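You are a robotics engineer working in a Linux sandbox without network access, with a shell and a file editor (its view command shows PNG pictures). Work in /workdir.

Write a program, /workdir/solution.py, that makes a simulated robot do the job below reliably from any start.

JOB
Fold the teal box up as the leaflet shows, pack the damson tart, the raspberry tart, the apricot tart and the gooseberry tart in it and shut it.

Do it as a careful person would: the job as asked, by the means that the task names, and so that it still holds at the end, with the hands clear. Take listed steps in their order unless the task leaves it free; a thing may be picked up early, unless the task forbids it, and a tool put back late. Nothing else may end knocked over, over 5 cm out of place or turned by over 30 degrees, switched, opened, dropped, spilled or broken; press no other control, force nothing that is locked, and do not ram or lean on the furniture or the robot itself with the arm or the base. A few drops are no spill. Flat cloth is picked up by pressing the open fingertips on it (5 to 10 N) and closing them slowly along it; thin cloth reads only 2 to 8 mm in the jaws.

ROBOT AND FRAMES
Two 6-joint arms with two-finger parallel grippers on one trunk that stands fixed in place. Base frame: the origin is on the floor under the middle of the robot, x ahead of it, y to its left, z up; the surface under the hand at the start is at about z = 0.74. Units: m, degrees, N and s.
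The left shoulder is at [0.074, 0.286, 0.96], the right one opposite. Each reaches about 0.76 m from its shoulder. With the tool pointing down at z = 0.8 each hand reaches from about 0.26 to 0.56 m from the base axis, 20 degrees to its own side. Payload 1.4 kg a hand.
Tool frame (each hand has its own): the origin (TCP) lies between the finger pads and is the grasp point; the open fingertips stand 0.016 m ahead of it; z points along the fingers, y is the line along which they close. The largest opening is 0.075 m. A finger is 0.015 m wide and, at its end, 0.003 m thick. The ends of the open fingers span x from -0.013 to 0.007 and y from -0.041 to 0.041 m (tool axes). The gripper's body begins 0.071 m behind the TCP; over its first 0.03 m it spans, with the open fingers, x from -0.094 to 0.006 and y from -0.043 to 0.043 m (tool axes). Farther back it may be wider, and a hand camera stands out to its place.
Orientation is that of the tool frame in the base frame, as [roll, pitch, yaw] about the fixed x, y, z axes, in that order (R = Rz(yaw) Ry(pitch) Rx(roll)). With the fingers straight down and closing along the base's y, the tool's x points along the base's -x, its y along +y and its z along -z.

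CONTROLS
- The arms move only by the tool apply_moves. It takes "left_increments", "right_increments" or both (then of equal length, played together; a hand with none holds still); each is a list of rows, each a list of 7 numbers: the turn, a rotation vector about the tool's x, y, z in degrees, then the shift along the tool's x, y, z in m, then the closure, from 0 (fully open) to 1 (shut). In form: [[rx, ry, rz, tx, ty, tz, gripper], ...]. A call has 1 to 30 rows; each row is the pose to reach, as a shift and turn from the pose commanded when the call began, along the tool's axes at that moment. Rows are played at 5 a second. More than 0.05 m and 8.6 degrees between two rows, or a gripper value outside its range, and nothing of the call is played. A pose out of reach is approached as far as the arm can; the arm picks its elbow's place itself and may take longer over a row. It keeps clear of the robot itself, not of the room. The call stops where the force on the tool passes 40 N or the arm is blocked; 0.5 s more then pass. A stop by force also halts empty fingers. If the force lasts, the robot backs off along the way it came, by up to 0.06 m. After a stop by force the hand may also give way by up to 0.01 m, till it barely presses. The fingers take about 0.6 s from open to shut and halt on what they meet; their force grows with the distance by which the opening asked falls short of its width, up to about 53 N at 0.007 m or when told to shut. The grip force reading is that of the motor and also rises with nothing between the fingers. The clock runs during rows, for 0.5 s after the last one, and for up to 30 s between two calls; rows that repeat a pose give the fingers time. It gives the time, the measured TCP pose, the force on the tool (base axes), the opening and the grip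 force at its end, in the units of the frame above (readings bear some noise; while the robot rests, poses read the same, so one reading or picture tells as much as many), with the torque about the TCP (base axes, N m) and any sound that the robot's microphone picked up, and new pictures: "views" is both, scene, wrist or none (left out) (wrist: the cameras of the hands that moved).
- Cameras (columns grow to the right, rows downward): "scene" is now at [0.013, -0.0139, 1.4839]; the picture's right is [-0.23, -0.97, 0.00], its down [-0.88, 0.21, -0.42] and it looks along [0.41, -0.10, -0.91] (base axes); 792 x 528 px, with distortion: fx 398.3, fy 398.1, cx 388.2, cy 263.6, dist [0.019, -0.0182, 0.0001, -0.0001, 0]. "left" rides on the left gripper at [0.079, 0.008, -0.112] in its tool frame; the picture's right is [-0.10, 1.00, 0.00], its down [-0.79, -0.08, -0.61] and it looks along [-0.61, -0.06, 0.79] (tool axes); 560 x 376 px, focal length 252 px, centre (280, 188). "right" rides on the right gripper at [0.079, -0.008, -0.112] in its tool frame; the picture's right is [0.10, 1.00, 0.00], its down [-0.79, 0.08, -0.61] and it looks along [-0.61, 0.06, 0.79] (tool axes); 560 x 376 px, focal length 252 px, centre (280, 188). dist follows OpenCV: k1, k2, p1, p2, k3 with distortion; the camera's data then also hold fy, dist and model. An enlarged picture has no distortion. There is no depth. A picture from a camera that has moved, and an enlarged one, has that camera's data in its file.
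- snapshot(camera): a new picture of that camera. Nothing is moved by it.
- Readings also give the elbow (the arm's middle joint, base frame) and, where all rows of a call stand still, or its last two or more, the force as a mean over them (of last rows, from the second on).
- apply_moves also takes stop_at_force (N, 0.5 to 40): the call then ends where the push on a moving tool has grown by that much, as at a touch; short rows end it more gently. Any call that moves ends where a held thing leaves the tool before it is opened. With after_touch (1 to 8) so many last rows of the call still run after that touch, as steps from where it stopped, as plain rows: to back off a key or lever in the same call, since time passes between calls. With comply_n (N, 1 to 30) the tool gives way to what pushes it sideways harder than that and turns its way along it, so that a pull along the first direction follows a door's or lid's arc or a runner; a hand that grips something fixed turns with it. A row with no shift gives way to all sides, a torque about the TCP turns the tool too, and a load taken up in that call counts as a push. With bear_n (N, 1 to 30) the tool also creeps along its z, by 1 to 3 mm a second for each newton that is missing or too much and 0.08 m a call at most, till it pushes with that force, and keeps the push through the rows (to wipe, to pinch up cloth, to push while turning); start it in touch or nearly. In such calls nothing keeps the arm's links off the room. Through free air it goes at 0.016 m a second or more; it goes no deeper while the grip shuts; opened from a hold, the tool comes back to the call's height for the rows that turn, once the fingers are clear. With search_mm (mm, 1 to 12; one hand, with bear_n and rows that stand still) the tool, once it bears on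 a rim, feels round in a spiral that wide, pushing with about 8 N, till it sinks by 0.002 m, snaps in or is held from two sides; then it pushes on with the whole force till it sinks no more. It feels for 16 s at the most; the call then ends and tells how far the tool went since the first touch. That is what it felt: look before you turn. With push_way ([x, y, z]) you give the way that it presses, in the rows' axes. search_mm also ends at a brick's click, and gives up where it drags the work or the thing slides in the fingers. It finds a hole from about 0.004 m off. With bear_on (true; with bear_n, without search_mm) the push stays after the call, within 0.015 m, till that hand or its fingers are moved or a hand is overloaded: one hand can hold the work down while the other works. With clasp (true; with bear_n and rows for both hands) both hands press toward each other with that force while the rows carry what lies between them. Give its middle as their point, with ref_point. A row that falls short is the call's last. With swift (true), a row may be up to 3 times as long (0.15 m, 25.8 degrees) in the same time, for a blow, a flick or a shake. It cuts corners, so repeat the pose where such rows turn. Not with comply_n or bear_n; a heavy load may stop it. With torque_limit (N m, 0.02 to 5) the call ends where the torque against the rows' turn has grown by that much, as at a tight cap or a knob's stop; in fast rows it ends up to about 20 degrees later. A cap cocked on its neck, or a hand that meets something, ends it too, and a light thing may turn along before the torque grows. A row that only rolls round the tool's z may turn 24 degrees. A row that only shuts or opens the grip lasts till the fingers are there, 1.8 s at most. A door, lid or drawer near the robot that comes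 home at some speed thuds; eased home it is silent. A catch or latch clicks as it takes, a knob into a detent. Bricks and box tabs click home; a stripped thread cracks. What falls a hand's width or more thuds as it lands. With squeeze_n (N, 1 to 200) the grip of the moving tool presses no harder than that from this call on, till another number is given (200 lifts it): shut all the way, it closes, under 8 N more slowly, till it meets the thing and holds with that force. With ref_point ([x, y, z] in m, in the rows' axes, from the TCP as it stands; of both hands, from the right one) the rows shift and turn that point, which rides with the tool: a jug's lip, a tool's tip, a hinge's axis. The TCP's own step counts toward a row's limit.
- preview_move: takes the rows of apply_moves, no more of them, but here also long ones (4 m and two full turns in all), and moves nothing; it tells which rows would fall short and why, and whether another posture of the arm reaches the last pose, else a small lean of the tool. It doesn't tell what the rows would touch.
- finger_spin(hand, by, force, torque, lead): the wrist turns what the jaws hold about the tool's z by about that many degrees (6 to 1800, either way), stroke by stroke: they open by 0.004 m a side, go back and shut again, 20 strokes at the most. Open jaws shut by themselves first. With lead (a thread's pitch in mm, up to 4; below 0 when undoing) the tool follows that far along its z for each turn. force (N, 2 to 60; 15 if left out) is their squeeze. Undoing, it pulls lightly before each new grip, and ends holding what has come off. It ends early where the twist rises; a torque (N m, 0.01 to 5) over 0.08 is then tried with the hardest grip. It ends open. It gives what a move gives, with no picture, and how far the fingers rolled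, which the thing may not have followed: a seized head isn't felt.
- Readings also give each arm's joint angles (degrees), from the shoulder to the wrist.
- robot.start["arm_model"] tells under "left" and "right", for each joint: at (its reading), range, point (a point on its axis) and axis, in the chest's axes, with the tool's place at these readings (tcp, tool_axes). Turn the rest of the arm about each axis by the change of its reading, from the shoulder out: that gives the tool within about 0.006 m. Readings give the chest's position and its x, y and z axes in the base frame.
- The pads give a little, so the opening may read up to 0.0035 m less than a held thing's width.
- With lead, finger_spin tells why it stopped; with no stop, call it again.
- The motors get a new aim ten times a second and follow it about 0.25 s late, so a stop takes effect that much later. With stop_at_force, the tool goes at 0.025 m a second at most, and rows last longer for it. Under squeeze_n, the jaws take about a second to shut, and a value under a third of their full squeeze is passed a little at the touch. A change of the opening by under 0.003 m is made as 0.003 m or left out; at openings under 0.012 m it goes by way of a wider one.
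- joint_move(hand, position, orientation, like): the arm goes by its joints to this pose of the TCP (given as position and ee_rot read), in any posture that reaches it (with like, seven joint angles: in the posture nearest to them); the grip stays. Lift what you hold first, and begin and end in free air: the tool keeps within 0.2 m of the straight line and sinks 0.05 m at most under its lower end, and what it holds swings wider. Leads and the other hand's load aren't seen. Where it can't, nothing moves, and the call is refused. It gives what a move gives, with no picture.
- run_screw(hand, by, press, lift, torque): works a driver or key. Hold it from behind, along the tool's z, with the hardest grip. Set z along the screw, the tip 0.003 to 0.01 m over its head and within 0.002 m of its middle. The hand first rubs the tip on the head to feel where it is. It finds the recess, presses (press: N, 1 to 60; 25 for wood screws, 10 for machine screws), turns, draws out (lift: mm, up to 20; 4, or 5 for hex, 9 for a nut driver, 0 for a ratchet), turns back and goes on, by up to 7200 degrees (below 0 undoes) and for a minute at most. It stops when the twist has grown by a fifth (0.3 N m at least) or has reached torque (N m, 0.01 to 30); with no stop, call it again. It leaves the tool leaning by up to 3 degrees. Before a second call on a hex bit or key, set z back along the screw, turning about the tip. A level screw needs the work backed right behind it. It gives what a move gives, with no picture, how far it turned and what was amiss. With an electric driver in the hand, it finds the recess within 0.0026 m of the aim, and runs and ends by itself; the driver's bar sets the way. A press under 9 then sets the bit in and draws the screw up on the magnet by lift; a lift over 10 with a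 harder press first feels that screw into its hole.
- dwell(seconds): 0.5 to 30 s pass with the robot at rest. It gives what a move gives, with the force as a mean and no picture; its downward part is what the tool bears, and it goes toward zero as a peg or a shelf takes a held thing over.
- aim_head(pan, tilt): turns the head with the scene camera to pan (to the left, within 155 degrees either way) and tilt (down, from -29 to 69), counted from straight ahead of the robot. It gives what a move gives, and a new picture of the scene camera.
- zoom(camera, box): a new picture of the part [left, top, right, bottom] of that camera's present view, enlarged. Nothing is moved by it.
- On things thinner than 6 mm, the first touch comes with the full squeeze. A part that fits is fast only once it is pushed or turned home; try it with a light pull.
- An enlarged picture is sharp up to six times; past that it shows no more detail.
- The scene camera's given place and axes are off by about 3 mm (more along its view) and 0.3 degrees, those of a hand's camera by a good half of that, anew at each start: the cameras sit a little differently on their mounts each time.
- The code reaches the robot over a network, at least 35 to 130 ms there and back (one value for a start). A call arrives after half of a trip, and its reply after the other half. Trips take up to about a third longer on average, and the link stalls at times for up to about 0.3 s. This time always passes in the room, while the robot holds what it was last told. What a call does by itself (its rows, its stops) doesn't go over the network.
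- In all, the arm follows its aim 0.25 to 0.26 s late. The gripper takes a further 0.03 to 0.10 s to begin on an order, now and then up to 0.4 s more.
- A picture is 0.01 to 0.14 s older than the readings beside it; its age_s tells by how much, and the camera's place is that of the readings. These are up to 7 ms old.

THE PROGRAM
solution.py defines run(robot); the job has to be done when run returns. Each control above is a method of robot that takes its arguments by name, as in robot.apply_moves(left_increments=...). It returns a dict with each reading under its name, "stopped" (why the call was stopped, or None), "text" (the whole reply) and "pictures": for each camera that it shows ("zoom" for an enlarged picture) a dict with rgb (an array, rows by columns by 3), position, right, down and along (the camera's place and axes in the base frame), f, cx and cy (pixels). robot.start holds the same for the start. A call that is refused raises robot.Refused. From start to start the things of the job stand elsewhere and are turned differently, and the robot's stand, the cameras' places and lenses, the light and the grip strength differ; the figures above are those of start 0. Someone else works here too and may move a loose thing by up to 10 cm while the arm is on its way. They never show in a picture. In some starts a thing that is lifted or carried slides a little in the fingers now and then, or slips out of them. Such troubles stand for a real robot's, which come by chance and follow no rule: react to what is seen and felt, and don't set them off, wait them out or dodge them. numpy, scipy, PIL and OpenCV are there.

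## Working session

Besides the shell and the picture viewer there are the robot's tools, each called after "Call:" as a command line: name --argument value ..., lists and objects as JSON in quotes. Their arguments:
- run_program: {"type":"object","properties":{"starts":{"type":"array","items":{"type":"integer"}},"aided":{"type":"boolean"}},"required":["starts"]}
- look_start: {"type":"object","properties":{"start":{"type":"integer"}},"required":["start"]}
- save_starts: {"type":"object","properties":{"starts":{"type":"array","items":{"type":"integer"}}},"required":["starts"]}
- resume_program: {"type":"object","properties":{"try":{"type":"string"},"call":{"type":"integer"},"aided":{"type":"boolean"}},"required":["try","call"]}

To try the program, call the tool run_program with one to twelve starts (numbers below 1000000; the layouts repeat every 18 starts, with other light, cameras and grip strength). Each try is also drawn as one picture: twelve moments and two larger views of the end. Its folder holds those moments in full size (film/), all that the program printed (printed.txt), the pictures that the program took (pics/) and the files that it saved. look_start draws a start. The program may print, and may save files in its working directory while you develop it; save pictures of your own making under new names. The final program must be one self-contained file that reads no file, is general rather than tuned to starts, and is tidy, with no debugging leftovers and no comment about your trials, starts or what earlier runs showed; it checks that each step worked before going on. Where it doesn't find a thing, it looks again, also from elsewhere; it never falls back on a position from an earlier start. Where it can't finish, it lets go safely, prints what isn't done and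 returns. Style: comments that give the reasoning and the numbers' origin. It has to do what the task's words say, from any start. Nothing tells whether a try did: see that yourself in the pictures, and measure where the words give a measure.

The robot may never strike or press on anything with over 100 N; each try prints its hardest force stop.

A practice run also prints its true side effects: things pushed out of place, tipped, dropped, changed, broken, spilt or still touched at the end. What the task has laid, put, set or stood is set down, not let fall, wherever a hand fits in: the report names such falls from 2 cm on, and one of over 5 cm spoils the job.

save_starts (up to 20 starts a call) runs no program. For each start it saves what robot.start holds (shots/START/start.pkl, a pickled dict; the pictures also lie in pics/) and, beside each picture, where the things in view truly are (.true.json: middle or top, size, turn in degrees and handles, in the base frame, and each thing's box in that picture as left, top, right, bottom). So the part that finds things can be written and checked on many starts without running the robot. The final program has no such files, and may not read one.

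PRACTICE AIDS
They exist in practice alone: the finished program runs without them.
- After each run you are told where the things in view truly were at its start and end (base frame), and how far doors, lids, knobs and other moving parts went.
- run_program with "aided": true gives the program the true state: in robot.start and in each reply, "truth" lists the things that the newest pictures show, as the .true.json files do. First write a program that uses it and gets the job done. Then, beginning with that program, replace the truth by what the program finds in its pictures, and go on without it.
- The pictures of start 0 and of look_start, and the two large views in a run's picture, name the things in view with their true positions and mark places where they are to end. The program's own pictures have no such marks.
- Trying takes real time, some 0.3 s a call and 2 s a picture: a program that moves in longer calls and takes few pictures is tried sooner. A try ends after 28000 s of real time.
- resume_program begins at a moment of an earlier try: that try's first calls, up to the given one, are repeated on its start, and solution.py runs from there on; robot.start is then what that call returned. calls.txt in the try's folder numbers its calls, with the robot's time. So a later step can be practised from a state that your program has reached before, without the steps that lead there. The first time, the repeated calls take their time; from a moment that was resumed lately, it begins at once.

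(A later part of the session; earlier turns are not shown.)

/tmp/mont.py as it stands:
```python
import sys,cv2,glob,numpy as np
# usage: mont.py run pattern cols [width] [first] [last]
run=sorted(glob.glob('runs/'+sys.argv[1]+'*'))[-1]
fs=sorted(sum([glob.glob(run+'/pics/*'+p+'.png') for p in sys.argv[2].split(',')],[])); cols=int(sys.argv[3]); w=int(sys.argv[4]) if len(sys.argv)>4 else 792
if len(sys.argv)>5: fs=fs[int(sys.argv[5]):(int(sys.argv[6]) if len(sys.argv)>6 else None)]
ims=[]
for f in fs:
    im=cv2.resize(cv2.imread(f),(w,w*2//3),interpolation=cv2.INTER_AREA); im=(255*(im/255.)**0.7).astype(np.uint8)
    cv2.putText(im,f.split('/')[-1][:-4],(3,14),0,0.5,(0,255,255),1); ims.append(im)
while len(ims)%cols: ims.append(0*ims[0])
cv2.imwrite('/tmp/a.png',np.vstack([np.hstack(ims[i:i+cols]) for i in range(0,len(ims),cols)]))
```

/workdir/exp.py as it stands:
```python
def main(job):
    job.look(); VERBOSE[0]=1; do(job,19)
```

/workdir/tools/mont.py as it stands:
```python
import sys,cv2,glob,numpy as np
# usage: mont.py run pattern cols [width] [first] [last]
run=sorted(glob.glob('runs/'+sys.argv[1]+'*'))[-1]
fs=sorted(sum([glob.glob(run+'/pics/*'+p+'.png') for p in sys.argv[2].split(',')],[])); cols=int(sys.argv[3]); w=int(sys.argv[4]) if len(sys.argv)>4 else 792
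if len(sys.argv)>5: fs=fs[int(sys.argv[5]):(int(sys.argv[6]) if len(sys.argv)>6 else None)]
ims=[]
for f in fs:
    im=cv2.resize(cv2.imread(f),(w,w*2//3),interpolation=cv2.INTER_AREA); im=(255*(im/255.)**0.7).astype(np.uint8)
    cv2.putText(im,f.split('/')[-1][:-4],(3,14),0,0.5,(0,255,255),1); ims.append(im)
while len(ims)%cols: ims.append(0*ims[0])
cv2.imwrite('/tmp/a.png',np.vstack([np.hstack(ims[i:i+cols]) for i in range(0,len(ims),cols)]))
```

```bash
cd /workdir; for r in 053 054; do grep -v '^$' runs/$r*/printed.txt | tail -12 | cut -c1-260; tail -22 runs/$r*/calls.txt | tr '\n' ';'; done; grep -n "def shut" -A45 keep/steps_c6.py | tail -28; python3 tools/mont.py 067 zoom 3 520 -1; ls start0/pics; ls pics | head
```

```text
shut:l t820 box 420.9 135.2 y15.4 t0 | back=56.3 lid=3.1 | at [ -0.7 204.4 178.2] e [-0.3  0.1 -1.2] F [ 4.  3. -1.] o0.0 g25  
shut:l t822 box 421.0 134.9 y15.4 t0 | back=77.4 lid=7.1 | at [ -1.1 129.  208.7] e [-0.6  0.7 -1.3] F [ 3.  2. -1.] o0.0 g26  
shut:l t824 box 420.9 135.0 y15.4 t0 | back=89.2 | at [ -2.8  76.5 189.1] e [-2.5 -0.6 -0.2] F [ 1.  2. -1.] o0.0 g26  
shut:l t826 box 421.3 133.4 y15.3 t0 | lid=16.8 | at [ -0.7  52.3 174.8] e [-0.2  0.9  0.8] F [-7.  4. -1.] o0.0 g26  
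shut:l t827 box 421.3 132.9 y15.4 t0 | lid=29.5 | at [ -0.7  32.1 150.9] e [-0.4  2.8  0.1] F [-6.  4. -1.] o0.0 g26  
shut:l t828 box 420.9 133.9 y15.4 t0 | back=90.5 lid=43.1 | at [ -0.6  16.4 127.1] e [-0.4  0.7  1.1] F [-7.  5. -0.] o0.0 g25  
shut:l t830 box 421.1 133.8 y15.4 t0 | lid=53.3 wingL=87.1 | at [ -0.9  11.1 108.3] e [-0.6  0.8  1. ] F [-6.  5.  0.] o0.0 g26  
shut:l t830 box 421.0 133.7 y15.4 t0 | lid=63.4 | at [ 0.2  8.  91.5] e [ 0.5 -0.9  2.2] F [-0. -1.  4.] o0.0 g26  
shut:l t832 box 421.0 133.7 y15.3 t0 | lid=70.7 flap=94.4 | at [-0.1  8.3 79.7] e [ 0.1 -0.6  3.5] F [ 3. -2.  7.] o0.0 g26  
shut:l t832 box 421.0 133.6 y15.4 t0 | lid=74.6 | at [-0.3  7.4 74.5] e [-0.2  0.4  5.4] F [-2.  3.  6.] o0.0 g26  
shut:l t833 box 421.0 133.8 y15.3 t0 | lid=80.8 | at [-0.1  5.8 66. ] e [0.2 0.  2.8] F [-0.  1.  4.] o0.0 g25  
END t833 box 421.0 133.8 y15.3 t0 | front=89.5 top=82.3 inner=96.8 back=90.0 lid=80.8 flap=94.4 sideR=89.5 fearR=90.0 bearR=84.2 wingR=86.1 sideL=89.4 fearL=90.0 bearL=88.1 wingL=87.6
281 796.3 s apply_moves;282 797.4 s aim_head;283 798.3 s joint_move;284 799.1 s joint_move;285 805.9 s apply_moves;286 808.8 s apply_moves;287 810.8 s apply_moves;288 815.5 s apply_moves;289 817.0 s apply_moves;290 819.9 s apply_moves;291 822.4 s apply_moves;292 824.0 s apply_moves;293 825.5 s apply_moves;294 826.9 s apply_moves;295 828.2 s apply_moves;296 829.5 s apply_moves;297 830.5 s apply_moves;298 831.6 s apply_moves;299 832.4 s apply_moves;300 833.3 s apply_moves;301 833.5 s snapshot;302 833.6 s zoom;go:l t815 box 420.6 136.4 y15.5 t0 |  | at [ -0.1 293.2  96.5] e [-0.1  1.5  0.2] F [ 0. -0.  2.] o0.0 g27  
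shut:l t825 box 420.9 134.7 y15.3 t0 | back=89.8 lid=82.5 flap=106.8 wingR=87.7 wingL=87.6 | at [-0.5  5.  63.7] e [-0.2  0.1  0.5] F [-0.  1.  5.] o0.0 g28  
shut:r t827 box 420.9 134.0 y14.7 t0 |  | at [-11.  -99.8  78.2] e [-0.4  0.8 -0.7] F [ 5.  1. -1.] o16.0 g0  
shut:l t828 box 421.2 132.8 y15.0 t0 | lid=90.0 | at [-0.5 -6.7 52.7] e [-0.4  2.5 -0.5] F [-6.  5.  2.] o0.0 g27  
shut:l t829 box 421.4 131.8 y15.0 t0 | lid=91.8 | at [ -0.  -14.7  48.7] e [-0.1 13.5 -4.8] F [-3.  6.  7.] o0.0 g27  
shut:l t830 box 421.4 131.8 y15.0 t0 |  | at [ -0.1 -14.8  48.8] e [-0.1 13.4 -4.7] F [-3.  5.  6.] o0.0 g27  
shut:l t831 box 421.6 131.8 y15.0 t0 |  | at [  0.  -26.9  55.7] e [ 0.1  1.2 -1.8] F [ 4. -3. -1.] o0.0 g27  
shut:l t833 box 421.6 131.8 y15.0 t0 |  | at [ -1.4 -26.1 102.3] e [-1.3  1.2 -1.2] F [ 0. -0. -3.] o0.0 g27  
go:l t853 box 421.5 131.7 y15.0 t0 | flap=88.5 bearL=89.9 | at [-120.4  526.8  281.6] e [ 0.   0.9 -0.1] F [1. 4. 3.] o0.0 g27  
go:r t862 box 420.0 136.7 y15.4 t0 |  | at [-459.5 -667.7  282.8] e [ 2.8 -1.1 -1.9] F [ 0. -4.  1.] o16.0 g0  
after t863 box 420.0 136.7 y15.4 t0 |  clicks 0
END t863 box 420.0 136.7 y15.4 t0 | front=89.5 top=82.3 inner=96.8 back=89.8 lid=91.8 flap=88.5 sideR=89.5 fearR=90.0 bearR=84.2 wingR=87.7 sideL=89.4 fearL=90.0 bearL=89.9 wingL=87.6
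284 799.1 s joint_move;285 805.9 s apply_moves;286 808.5 s apply_moves;287 810.6 s apply_moves;288 815.3 s apply_moves;289 821.9 s apply_moves;290 825.0 s apply_moves;291 826.6 s apply_moves;292 827.9 s apply_moves;293 829.1 s apply_moves;294 830.0 s apply_moves;295 831.1 s apply_moves;296 832.9 s apply_moves;297 833.1 s snapshot;298 833.2 s zoom;299 843.9 s dwell;300 850.5 s apply_moves;301 852.6 s apply_moves;302 859.3 s apply_moves;303 861.9 s apply_moves;304 863.0 s aim_head;305 863.2 s zoom;392-            R = turn(lean * EX) @ axes(-EZ, -EX) @ turn(-pitch * EY)
393-            at = fingertip(-1, 17)
394-            return [Way(self.box * placed((0, y, z), R, at), 17, -press * EZ, at)
395-                    for y, z, press in ((-100, 70, 0), (-92, 42, 0), (-89, 37, 3))]
396-
397-        def pushing(flip, pitch):
398-            def way(back, lid, along, lean, up=0.0, off=0.0, press=0.0):
399-                R = turn(-lean * EX) @ axes(-EZ, flip * EX) @ turn(-pitch * EY)
400-                at = vec(5 * np.sign(pitch) * (not up), flip * (2.2 + up / 6), 16 - up)
401-                point = panel_frames({"back": back, "lid": lid})["lid"]((0, LID_CREASE + along, -CARD / 2 - off))
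402-                return Way(self.box * placed(point, R, at), 0, -press * EZ, at)
403-
404-            return [way(*first, 195, 50, 20, 10), way(*first, 166, 50, 20), way(55, 3, 164, 50, 20), way(75, 6, 164, 45, 20),
405-                    way(88, 8, 140, 38), way(90, 18, 130, 25), way(90, 32, 118, 12), way(90, 45, 106, 5),
406-                    way(90, 55, 98, 0), way(90, 65, 90, 0), way(90, 73, 85, 0), way(90, 78, 85, 0), way(90, 82, 85, 0, press=3),
407-                    way(90, 89, 100, 0, press=3), way(90, 89, 120, 0, press=10), way(90, 89, 120, 0, press=10), way(90, 89, 120, 0, off=4), way(90, 89, 120, 0, off=50)]
408-
409-        guard = self.choose(right, [(abs(lean - 30) / 5 + pitch / 12, guarding(lean, pitch)) for lean in (30, 35) for pitch in (0, 15, 30)], FRONT_PANELS)
410-        push = self.choose(left, [(abs(pitch) / 12, pushing(flip, pitch)) for flip in (1, -1) for pitch in (0, 15, 30, -15)],
411-                           ["back", "lid", "flap", "wingL", "wingR"])
412-        self.go(right, guard[0])
413-        rig.move(right, guard[1:] + guard[-1:], step=8, squeeze_n=15)
414-        self.go(left, push[0])
415-        rig.move(left, push[1:-5], step=12)
416-        VIEWS[0] = 'scene'
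417-        rig.move(right, [Way(guard[-1].tool + -45 * guard[-1].tool.R[:, 2], 17)], step=10)
418-        for way in push[-5:]:
419-            rig.move(left, [way], step=8)
000_left.json
000_left.png
000_right.json
000_right.png
000_scene.json
000_scene.png
```

```bash
cd /workdir && wc -l core.py model.py sight.py paths.py steps.py main.py dev.py exp.py
```

```text
   438 core.py
   113 model.py
   414 sight.py
   395 paths.py
   446 steps.py
    14 main.py
   114 dev.py
     2 exp.py
  1936 total
Run 057/058 (start 25): fingertip drag works (lag 34mm). Pinch with g12 failed to yield crease, g16 ok -> try lateral push ff. Hand-cam probe: tip x exact under load (readings show -10), real tip ~1.7mm lower than TIP.
tools/build.sh [RUN CALL] embeds state for resume; tools/p.sh prints last run.
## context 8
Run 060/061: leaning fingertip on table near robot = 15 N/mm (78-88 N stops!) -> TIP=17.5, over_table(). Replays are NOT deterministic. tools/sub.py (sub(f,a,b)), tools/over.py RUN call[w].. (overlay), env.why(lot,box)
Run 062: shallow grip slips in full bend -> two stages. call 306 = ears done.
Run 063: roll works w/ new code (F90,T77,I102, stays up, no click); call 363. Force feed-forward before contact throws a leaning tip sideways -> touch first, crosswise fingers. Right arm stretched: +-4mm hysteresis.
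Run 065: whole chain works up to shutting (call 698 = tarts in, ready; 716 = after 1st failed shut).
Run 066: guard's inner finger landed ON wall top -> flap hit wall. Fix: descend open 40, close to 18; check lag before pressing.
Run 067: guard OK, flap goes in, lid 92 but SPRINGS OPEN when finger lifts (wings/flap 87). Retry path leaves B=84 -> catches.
```

```bash
cd /workdir && cat core.py
```

```text
import contextlib
import functools
import itertools
import re

import cv2
import numpy as np
from scipy.optimize import least_squares
from scipy.spatial import cKDTree
from scipy.spatial.distance import cdist
from scipy.spatial.transform import Rotation

# Lengths are in mm, angles in degrees and forces in N, except at the robot's interface.
EX, EY, EZ = np.eye(3)
TABLE = 740.0


class Failed(Exception):
    """A step that could not be brought off."""


def vec(*v):
    return np.array(v, float)


def unit(v):
    return np.asarray(v, float) / np.linalg.norm(v)


def cross(a, b):
    return vec(a[1] * b[2] - a[2] * b[1], a[2] * b[0] - a[0] * b[2], a[0] * b[1] - a[1] * b[0])


def sin(a):
    return np.sin(a * (np.pi / 180))


def cos(a):
    return np.cos(a * (np.pi / 180))


def atan2(y, x):
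    return np.degrees(np.arctan2(y, x))


def wrap(a):
    return (a + 180) % 360 - 180


def turn(rotvec):
    return cv2.Rodrigues(np.radians(np.asarray(rotvec, float)))[0]


def rotvec(R):
    return np.degrees(Rotation.from_matrix(R).as_rotvec())


def axes(z, x):
    """The orientation whose z is as given and whose x is as near to the given one as can be."""
    z = unit(z)
    x = unit(np.asarray(x, float) - z * np.dot(x, z))
    return np.stack([x, cross(z, x), z], 1)


class Frame:
    """A place and an orientation."""

    def __init__(self, p=(0, 0, 0), R=np.eye(3)):
        self.p, self.R = np.array(p, float), R

    def __call__(self, points):
        return np.asarray(points, float) @ self.R.T + self.p

    def __mul__(self, other):
        return Frame(self(other.p), self.R @ other.R)

    def __add__(self, shift):
        return Frame(self.p + shift, self.R)

    def local(self, points):
        return (np.asarray(points, float) - self.p) @ self.R

    def inverse(self):
        return Frame(-self.p @ self.R, self.R.T)

    def toward(self, other, t):
        return Frame(self.p + t * (other.p - self.p), self.R @ turn(t * rotvec(self.R.T @ other.R)))

    @property
    def yaw(self):
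        return atan2(self.R[1, 0], self.R[0, 0])


def level(x, y, z, yaw):
    return Frame((x, y, z), turn(yaw * EZ))


def placed(point, R, tool_point):
    """The tool's pose that has orientation R and one of its points at a given place."""
    return Frame(np.asarray(point, float) - R @ np.asarray(tool_point, float), R)


# ---------------------------------------------------------------- arms

# Link lengths and joint ranges follow from robot.start["arm_model"]. The joints are base yaw,
# shoulder, elbow, wrist pitch, wrist yaw and roll.
UPPER_ARM, FOREARM, ELBOW_BEND, WRIST_LINK = 264.0, 252.3, 13.76, 74.0
WRIST_TO_TCP = vec(44.0, 0, 166.3)
JOINT_LOW, JOINT_HIGH = vec(-148, -88, 2, -88, 2, -118), vec(173, 118, 175, 88, 178, 118)
# N mm a radian, from how far each joint gives under a known push, the links' own flex included.
JOINT_STIFFNESS = vec(160, 250, 250, 21.5, 11.7, 10.8) * 1000
FULL_OPENING = 75.0
TIP = vec(0, 0, 17.5)  # the fingers touch 1.5 mm ahead of where they are seen to end


def fingertip(side, opening):
    """The middle of one finger's end, on the pad's side, in tool axes."""
    return TIP + EY * side * opening / 2


def lowest_corner(pitch):
    """Where the shut fingers touch a level face, with the hand leaning to its camera's side by pitch."""
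    return TIP + 5 * np.sign(pitch) * EX


def forward(side, q):
    """The tool's pose at joint angles q, with a point on each joint's axis and that axis."""
    out = vec(cos(-side * q[0]), sin(-side * q[0]), 0)
    across = cross(EZ, out)

    def rising(angle):
        return cos(angle) * out + sin(angle) * EZ

    foot = vec(60, 300 * side, 960)
    shoulder = foot + 20 * out
    elbow = shoulder + UPPER_ARM * rising(90 - q[1])
    pitch = elbow + FOREARM * rising(90 - q[1] - q[2] + ELBOW_BEND)
    link = rising(90 - q[1] - q[2] - q[3])
    wrist = pitch + WRIST_LINK * link
    z = link * cos(q[4] - 90) + across * side * sin(q[4] - 90)
    x = rising(-q[1] - q[2] - q[3])
    x = x * cos(q[5]) - side * cross(z, x) * sin(q[5])
    R = np.stack([x, cross(z, x), z], 1)
    return (Frame(wrist + R @ WRIST_TO_TCP, R), np.array([foot, shoulder, elbow, pitch, wrist, wrist]),
            np.array([-side * EZ, across, across, across, side * cross(link, across), -side * z]))


def inverse(side, tool):
    """The joint angles (elbow up) for a pose or a stack of poses; nan where the arm is too short or too long."""
    wrist = tool.p - tool.R @ WRIST_TO_TCP - vec(60, 300 * side, 960)
    yaw = atan2(wrist[..., 1], wrist[..., 0])

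    def out(v):
        return cos(yaw) * v[..., 0] + sin(yaw) * v[..., 1]

    x, y, z = (tool.R[..., i] for i in range(3))
    dip = atan2(-z[..., 2], out(z))
    r, h = out(wrist) - WRIST_LINK * cos(dip) - 20, wrist[..., 2] + WRIST_LINK * sin(dip)
    span = np.hypot(r, h)
    span = np.where((span > 50) & (span < UPPER_ARM + FOREARM - 2), span, np.nan)
    upper = atan2(h, r) + np.degrees(np.arccos((UPPER_ARM ** 2 + span ** 2 - FOREARM ** 2) / (2 * UPPER_ARM * span)))
    fore = atan2(h - UPPER_ARM * sin(upper), r - UPPER_ARM * cos(upper))
    aside = np.degrees(np.arcsin(np.clip(cos(yaw) * z[..., 1] - sin(yaw) * z[..., 0], -1, 1)))
    roll = atan2(sin(dip) * out(y) + cos(dip) * y[..., 2], -sin(dip) * out(x) - cos(dip) * x[..., 2])
    return np.stack([-side * yaw, 90 - upper, upper - fore + ELBOW_BEND, dip + fore - ELBOW_BEND,
                     90 + side * aside, -side * roll], -1)


def hand_gap(points, opening):
    """How far points, in tool axes, are from the hand; below zero within it."""
    x, y, z = points[:, 0], np.abs(points[:, 1]), points[:, 2]
    thick = np.interp(z, (-50, -12, 16), (23, 6.8, 2.2))
    flare = np.interp(z, (-54, -42, -26, 16), (-97, -60, -42, -5.5))
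    finger = np.max([z - 16, -58 - z, x - 6, 0.73 * (flare - x), opening / 2 - y, y - opening / 2 - thick], 0)
    body = np.max([z + 56, -210 - z, x - 8, -97 - x, y - 45], 0)
    camera = np.max([z + 103, -140 - z, x - 104, -x, y - 22], 0)
    return np.minimum(np.minimum(finger, body), camera)


def hand_outline(opening):
    """The hand's corners in tool axes, apart from the fingers' ends."""
    fingers = [(x, s * (opening / 2 + thick), z) for s in (1, -1)
               for x, z, thick in ((6, -12, 7), (-30, -12, 7), (6, -50, 23), (-60, -42, 20))]
    body = [(x, s * 45, z) for s in (1, -1) for x, z in ((8, -58), (-97, -54), (8, -200), (-97, -200))]
    camera = [(104, s * 22, z) for s in (1, -1) for z in (-103, -137)]
    return np.array(fingers + body + camera, float)


def hand_skin():
    grid = np.mgrid[-95:104:16.5, -42:43:14, -205:17:17].reshape(3, -1).T
    gap = hand_gap(grid, 0)
    return grid[(gap < 2) & (gap > -14)]


HAND_SKIN, FOREARM_RADIUS = hand_skin(), 40.0


def forearm(side, q):
    """Points along the middle of the forearm and the wrist."""
    joints = forward(side, q)[1]
    return np.vstack([np.linspace(joints[2], joints[3], 7), joints[4]])


def body_gap(points):
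    """How far points are from the room that the robot keeps free round its stand and its shoulders."""
    x, y, z = points[:, 0], np.abs(points[:, 1]), points[:, 2]
    return min(np.max([x - 172, y - 440, z - 878], 0).min(), np.max([x - 128, y - 345, z - 985], 0).min())


class Way:
    """A point of a path: the tool's true pose, the opening, the force that a point of the tool exerts, and
    where the box has been taken by then."""

    def __init__(self, tool, opening=None, force=(0, 0, 0), at=TIP, box=Frame()):
        self.tool, self.opening, self.box = tool, opening, box
        self.force, self.at = np.array(force, float), np.array(at, float)

    def on(self, box):
        """From the box's frame to the robot's."""
        return Way(box * self.tool, self.opening, box.R @ self.force, self.at, box * self.box)

    def toward(self, other, t):
        return Way(self.tool.toward(other.tool, t), self.opening + t * (other.opening - self.opening),
                   self.force + t * (other.force - self.force), self.at + t * (other.at - self.at))


def thinned(ways):
    """A path without the points that all but repeat the one before."""
    kept = ways[-1:]
    for way in ways[-2::-1]:
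        change = way.tool.inverse() * kept[0].tool
        if np.linalg.norm(change.p) > 8 or np.linalg.norm(rotvec(change.R)) > 2:
            kept.insert(0, way)
    return kept


# What the readings don't show. The links bend by so many degrees for each metre of the hand's lever about
# a joint. The rest differs from start to start: the offsets of the six joints, the shift and the lean of the
# arm's foot, and the shift of the tool. All are from the hands' cameras' places over the blank.
SAG = vec(0, 1.5, 0, 7.3, 8.2, 4)
USUAL_ERROR = vec(0, 0, 0, 0, 0, 0, 0, 0, 0, 0, -0.9, 1.3, 0, 0.4)
ERROR_SPREAD = vec(1, 1, 1, 3, 3, 3, 10, 5, 4, 0.3, 0.3, 0.8, 0.8, 0.8)


def torques(side, q, point, force):
    """What a force at a point of the tool takes from each joint."""
    tool, points, directions = forward(side, q)
    return (directions * np.cross(tool(point) - points, force)).sum(1)


def sag(side, q):
    return SAG * torques(side, q, (-30, 0, -110), -EZ) / 1000


class Arm:
    """One arm: what its readings truly mean, and what it has been told last."""

    def __init__(self, name, reply):
        self.name, self.side = name, 1 if name == "left" else -1
        self.mount, self.calibrated, self.parked = None, False, False
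        self.correct(USUAL_ERROR)
        self.take(reply)
        self.way = Way(self.tool, self.opening)
        self.settle()

    def correct(self, error):
        foot, lean = vec(60, 300 * self.side, 960), turn((*error[9:11], 0))
        self.error, self.foot = error, Frame(foot + error[6:9] - lean @ foot, lean)

    def take(self, reply):
        turned = Rotation.from_euler("xyz", reply[self.name + "_ee_rot"], degrees=True).as_matrix()
        self.read = Frame(vec(*reply[self.name + "_position"]) * 1000, turned)
        self.q = np.delete(vec(*reply[self.name + "_joint angles"]), 2)
        fine = inverse(self.side, self.read)  # the pose is given more finely than the angles
        if np.abs(fine - self.q).max() < 3:
            self.q = fine
        self.tool = self.true(self.q)
        self.bulk = self.tool(HAND_SKIN), forearm(self.side, self.q + self.error[:6])
        self.opening = reply[self.name + "_opening"] * 1000
        self.grip = reply[self.name + "_gripper_force"]
        self.force = vec(*reply[self.name + "_force"])

    def settle(self):
        """Go on from where the arm stands, as the robot does after a stop."""
        self.told, self.way = self.read, Way(self.tool, self.way.opening)

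    def pose(self, angles):
        """The tool's pose at the true angles of the joints."""
        return self.foot * forward(self.side, angles)[0] * Frame(self.error[11:])

    def true(self, q):
        """The tool's pose at the angles that are read."""
        return self.pose(q + self.error[:6] + sag(self.side, q + self.error[:6]))

    def joints(self, way):
        """The true angles to aim at. The joints are springs, so a force is got by aiming beyond the pose."""
        angles = inverse(self.side, self.foot.inverse() * (way.tool + way.tool.R @ -self.error[11:]))
        if way.force.any():
            angles = angles + np.degrees(torques(self.side, angles, way.at, way.force) / JOINT_STIFFNESS)
        return angles

    def bulk_at(self, tool):
        """Points on the hand, and along the middle of the forearm."""
        return tool(HAND_SKIN), forearm(self.side, self.joints(Way(tool)))

    def order(self, way):
        """The pose to tell the robot."""
        angles = self.joints(way)
        if np.isnan(angles).any():
            raise Failed("a pose is out of the %s arm's reach" % self.name)
        return forward(self.side, angles - sag(self.side, angles) - self.error[:6])[0]

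    def margin(self, way):
        """The room, in degrees, to a joint's stop or to the straight elbow."""
        q = self.joints(way) - self.error[:6]
        room = np.minimum(np.minimum(q - JOINT_LOW, JOINT_HIGH - q).min(-1), (q[..., 2] - ELBOW_BEND - 12) / 2)
        return np.where(np.isnan(room), -90.0, room)

    def rows(self, ways, step):
        """The path cut into rows of at most step mm; a repeated way is a row that stands still."""
        rows, last = [], self.way
        for way in ways:
            way = Way(way.tool, last.opening if way.opening is None else way.opening, way.force, way.at)
            a, b = self.order(last), self.order(way)
            # Three mm count as a degree; the robot takes 8.6 degrees a row at the most.
            count = max(np.linalg.norm(b.p - a.p) / step, np.linalg.norm(rotvec(a.R.T @ b.R)) / min(7, step / 3), 1)
            count = int(np.ceil(count - 1e-6))
            rows += [last.toward(way, (i + 1) / count) for i in range(count)]
            last = way
        return rows


class Rig:
    """The robot, moved along paths of true poses."""

    def __init__(self, robot):
        self.robot, self.reply = robot, robot.start
        self.left, self.right = Arm("left", robot.start), Arm("right", robot.start)
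        self.clicks = 0

    def take(self, reply):
        self.reply = reply
        self.left.take(reply)
        self.right.take(reply)
        self.clicks += reply["text"].lower().count("click")

    def move(self, arm, ways, step=25, holding=False, **options):
        """Play a path at step mm a row (a fifth of a second). Tells why it stopped, if it met something."""
        rows = arm.rows(ways, step)
        while rows:
            increments = []
            for way in rows[:30]:
                told = arm.order(way)
                change = arm.told.inverse() * told
                closure = np.clip(1 - way.opening / FULL_OPENING, 0, 1)
                increments.append([float(v) for v in (*rotvec(change.R), *change.p / 1000, closure)])
            self.take(self.robot.apply_moves(**{arm.name + "_increments": increments}, views="none", **options))
            arm.told, arm.way, stop, played = told, way, self.reply["stopped"], 30
            if stop:
                played = int(row[1]) if (row := re.search(r"row (\d+)", stop)) else 1
                arm.way = rows[:played][-1]
                arm.settle()
                if "left the tool" not in stop:
                    return stop
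                if holding:  # card that springs off the fingers stops the robot as well, but is no reason to
                    raise Failed("the %s hand lost its hold" % arm.name)
            rows = rows[played:]
        return None

    def sync(self, arm):
        """Rows count from the pose that the robot was told last; only a move by the joints names it outright."""
        told = arm.order(arm.way)
        angles = Rotation.from_matrix(told.R).as_euler("xyz", degrees=True)
        self.take(self.robot.joint_move(hand=arm.name, position=(told.p / 1000).tolist(), orientation=angles.tolist(),
                                        like=np.insert(arm.q, 2, 0).tolist()))
        arm.told = told

    def zoom(self, camera, low, high):
        return self.robot.zoom(camera=camera, box=[int(round(v)) for v in (*low, *high)])["pictures"]["zoom"]

    def wait(self, seconds):
        self.take(self.robot.dwell(seconds=seconds))

    def jaws(self, arm, opening, rows=3, **options):
        way = Way(arm.way.tool, opening, arm.way.force, arm.way.at)
        return self.move(arm, [way] * rows, **options)

    def clearance(self, arm, tool, opening, points, other=None):
        """The room between an arm at a pose and the table, the robot itself, some points and the other arm's bulk."""
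        skin, limb = other or (self.right if arm is self.left else self.left).bulk
        mine = forearm(arm.side, arm.joints(Way(tool)))
        corners = tool(hand_outline(opening))
        room = min(corners[:, 2].min() - TABLE, body_gap(corners), body_gap(mine) - FOREARM_RADIUS + 10)
        for things, radius in ((points, 0), (skin, 12), (limb, FOREARM_RADIUS)):
            if len(things):
                room = min(room, hand_gap(tool.local(things), opening).min() - radius,
                           cdist(mine, things).min() - radius - FOREARM_RADIUS)
        return room

    def travel(self, arm, tool, opening, points):
        """Up, across by the joints and down to a pose, just so high that the table and the points are missed."""
        def raised(pose, height):
            """Straight up as far as the wrist allows, and the rest with the shoulder."""
            for rise in np.arange(height, -1, -10):
                if rise < 10 or arm.margin(Way(pose + rise * EZ)) > 2:
                    q = arm.joints(Way(pose + rise * EZ))
                    return [arm.joints(Way(pose)), q, q - vec(0, (height - rise) / 5, 0, 0, 0, 0)]

        def line(a, b):
            count = int(np.abs((b - a) * vec(1.5, 1.5, 1.5, 1, 1, 1)).max() / 4) + 1
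            return [arm.pose(a + t * (b - a)) for t in np.arange(1, count + 1) / count]

        def room(poses, openings):
            return min(self.clearance(arm, pose, wide, points) for pose in poses for wide in openings)

        start, before = arm.way.tool, arm.way.opening
        if np.isnan(arm.joints(Way(start)) + arm.joints(Way(tool))).any():
            raise Failed("a pose is out of the %s arm's reach" % arm.name)
        paths = []
        for height in (40, 70, 100, 140, 180, 230, 280, 340):
            up, down = (raised(pose, max(TABLE + height - pose(TIP)[2], 0)) for pose in (start, tool))
            rising, across = line(*up[:2]) + line(*up[1:]), line(up[2], down[2])
            sinking = line(down[2], down[1]) + line(down[1], down[0])
            # The ends may be as close to things as they have to be; between them the hand keeps 20 mm off.
            spare = min(room(rising, [before]) - min(room([start], [before]) - 2, 8),
                        room(sinking, [opening]) - min(room([tool], [opening]) - 2, 8),
                        room(across, [FULL_OPENING]) - 20, min(pose(TIP)[2] for pose in across) - TABLE - 35)
            paths.append((spare, [Way(pose, before) for pose in rising] + [Way(pose, opening) for pose in across + sinking]))
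            if spare >= 0:
                break
        spare, ways = max(paths, key=lambda path: path[0])
        if spare < -12:
            raise Failed("the %s arm finds no free way" % arm.name)
        if self.move(arm, thinned(ways), step=40):
            raise Failed("the %s arm met something on its way" % arm.name)
        astray = arm.told.inverse() * arm.read
        if np.linalg.norm(astray.p) > 8 or np.linalg.norm(rotvec(astray.R)) > 3:
            self.sync(arm)
```

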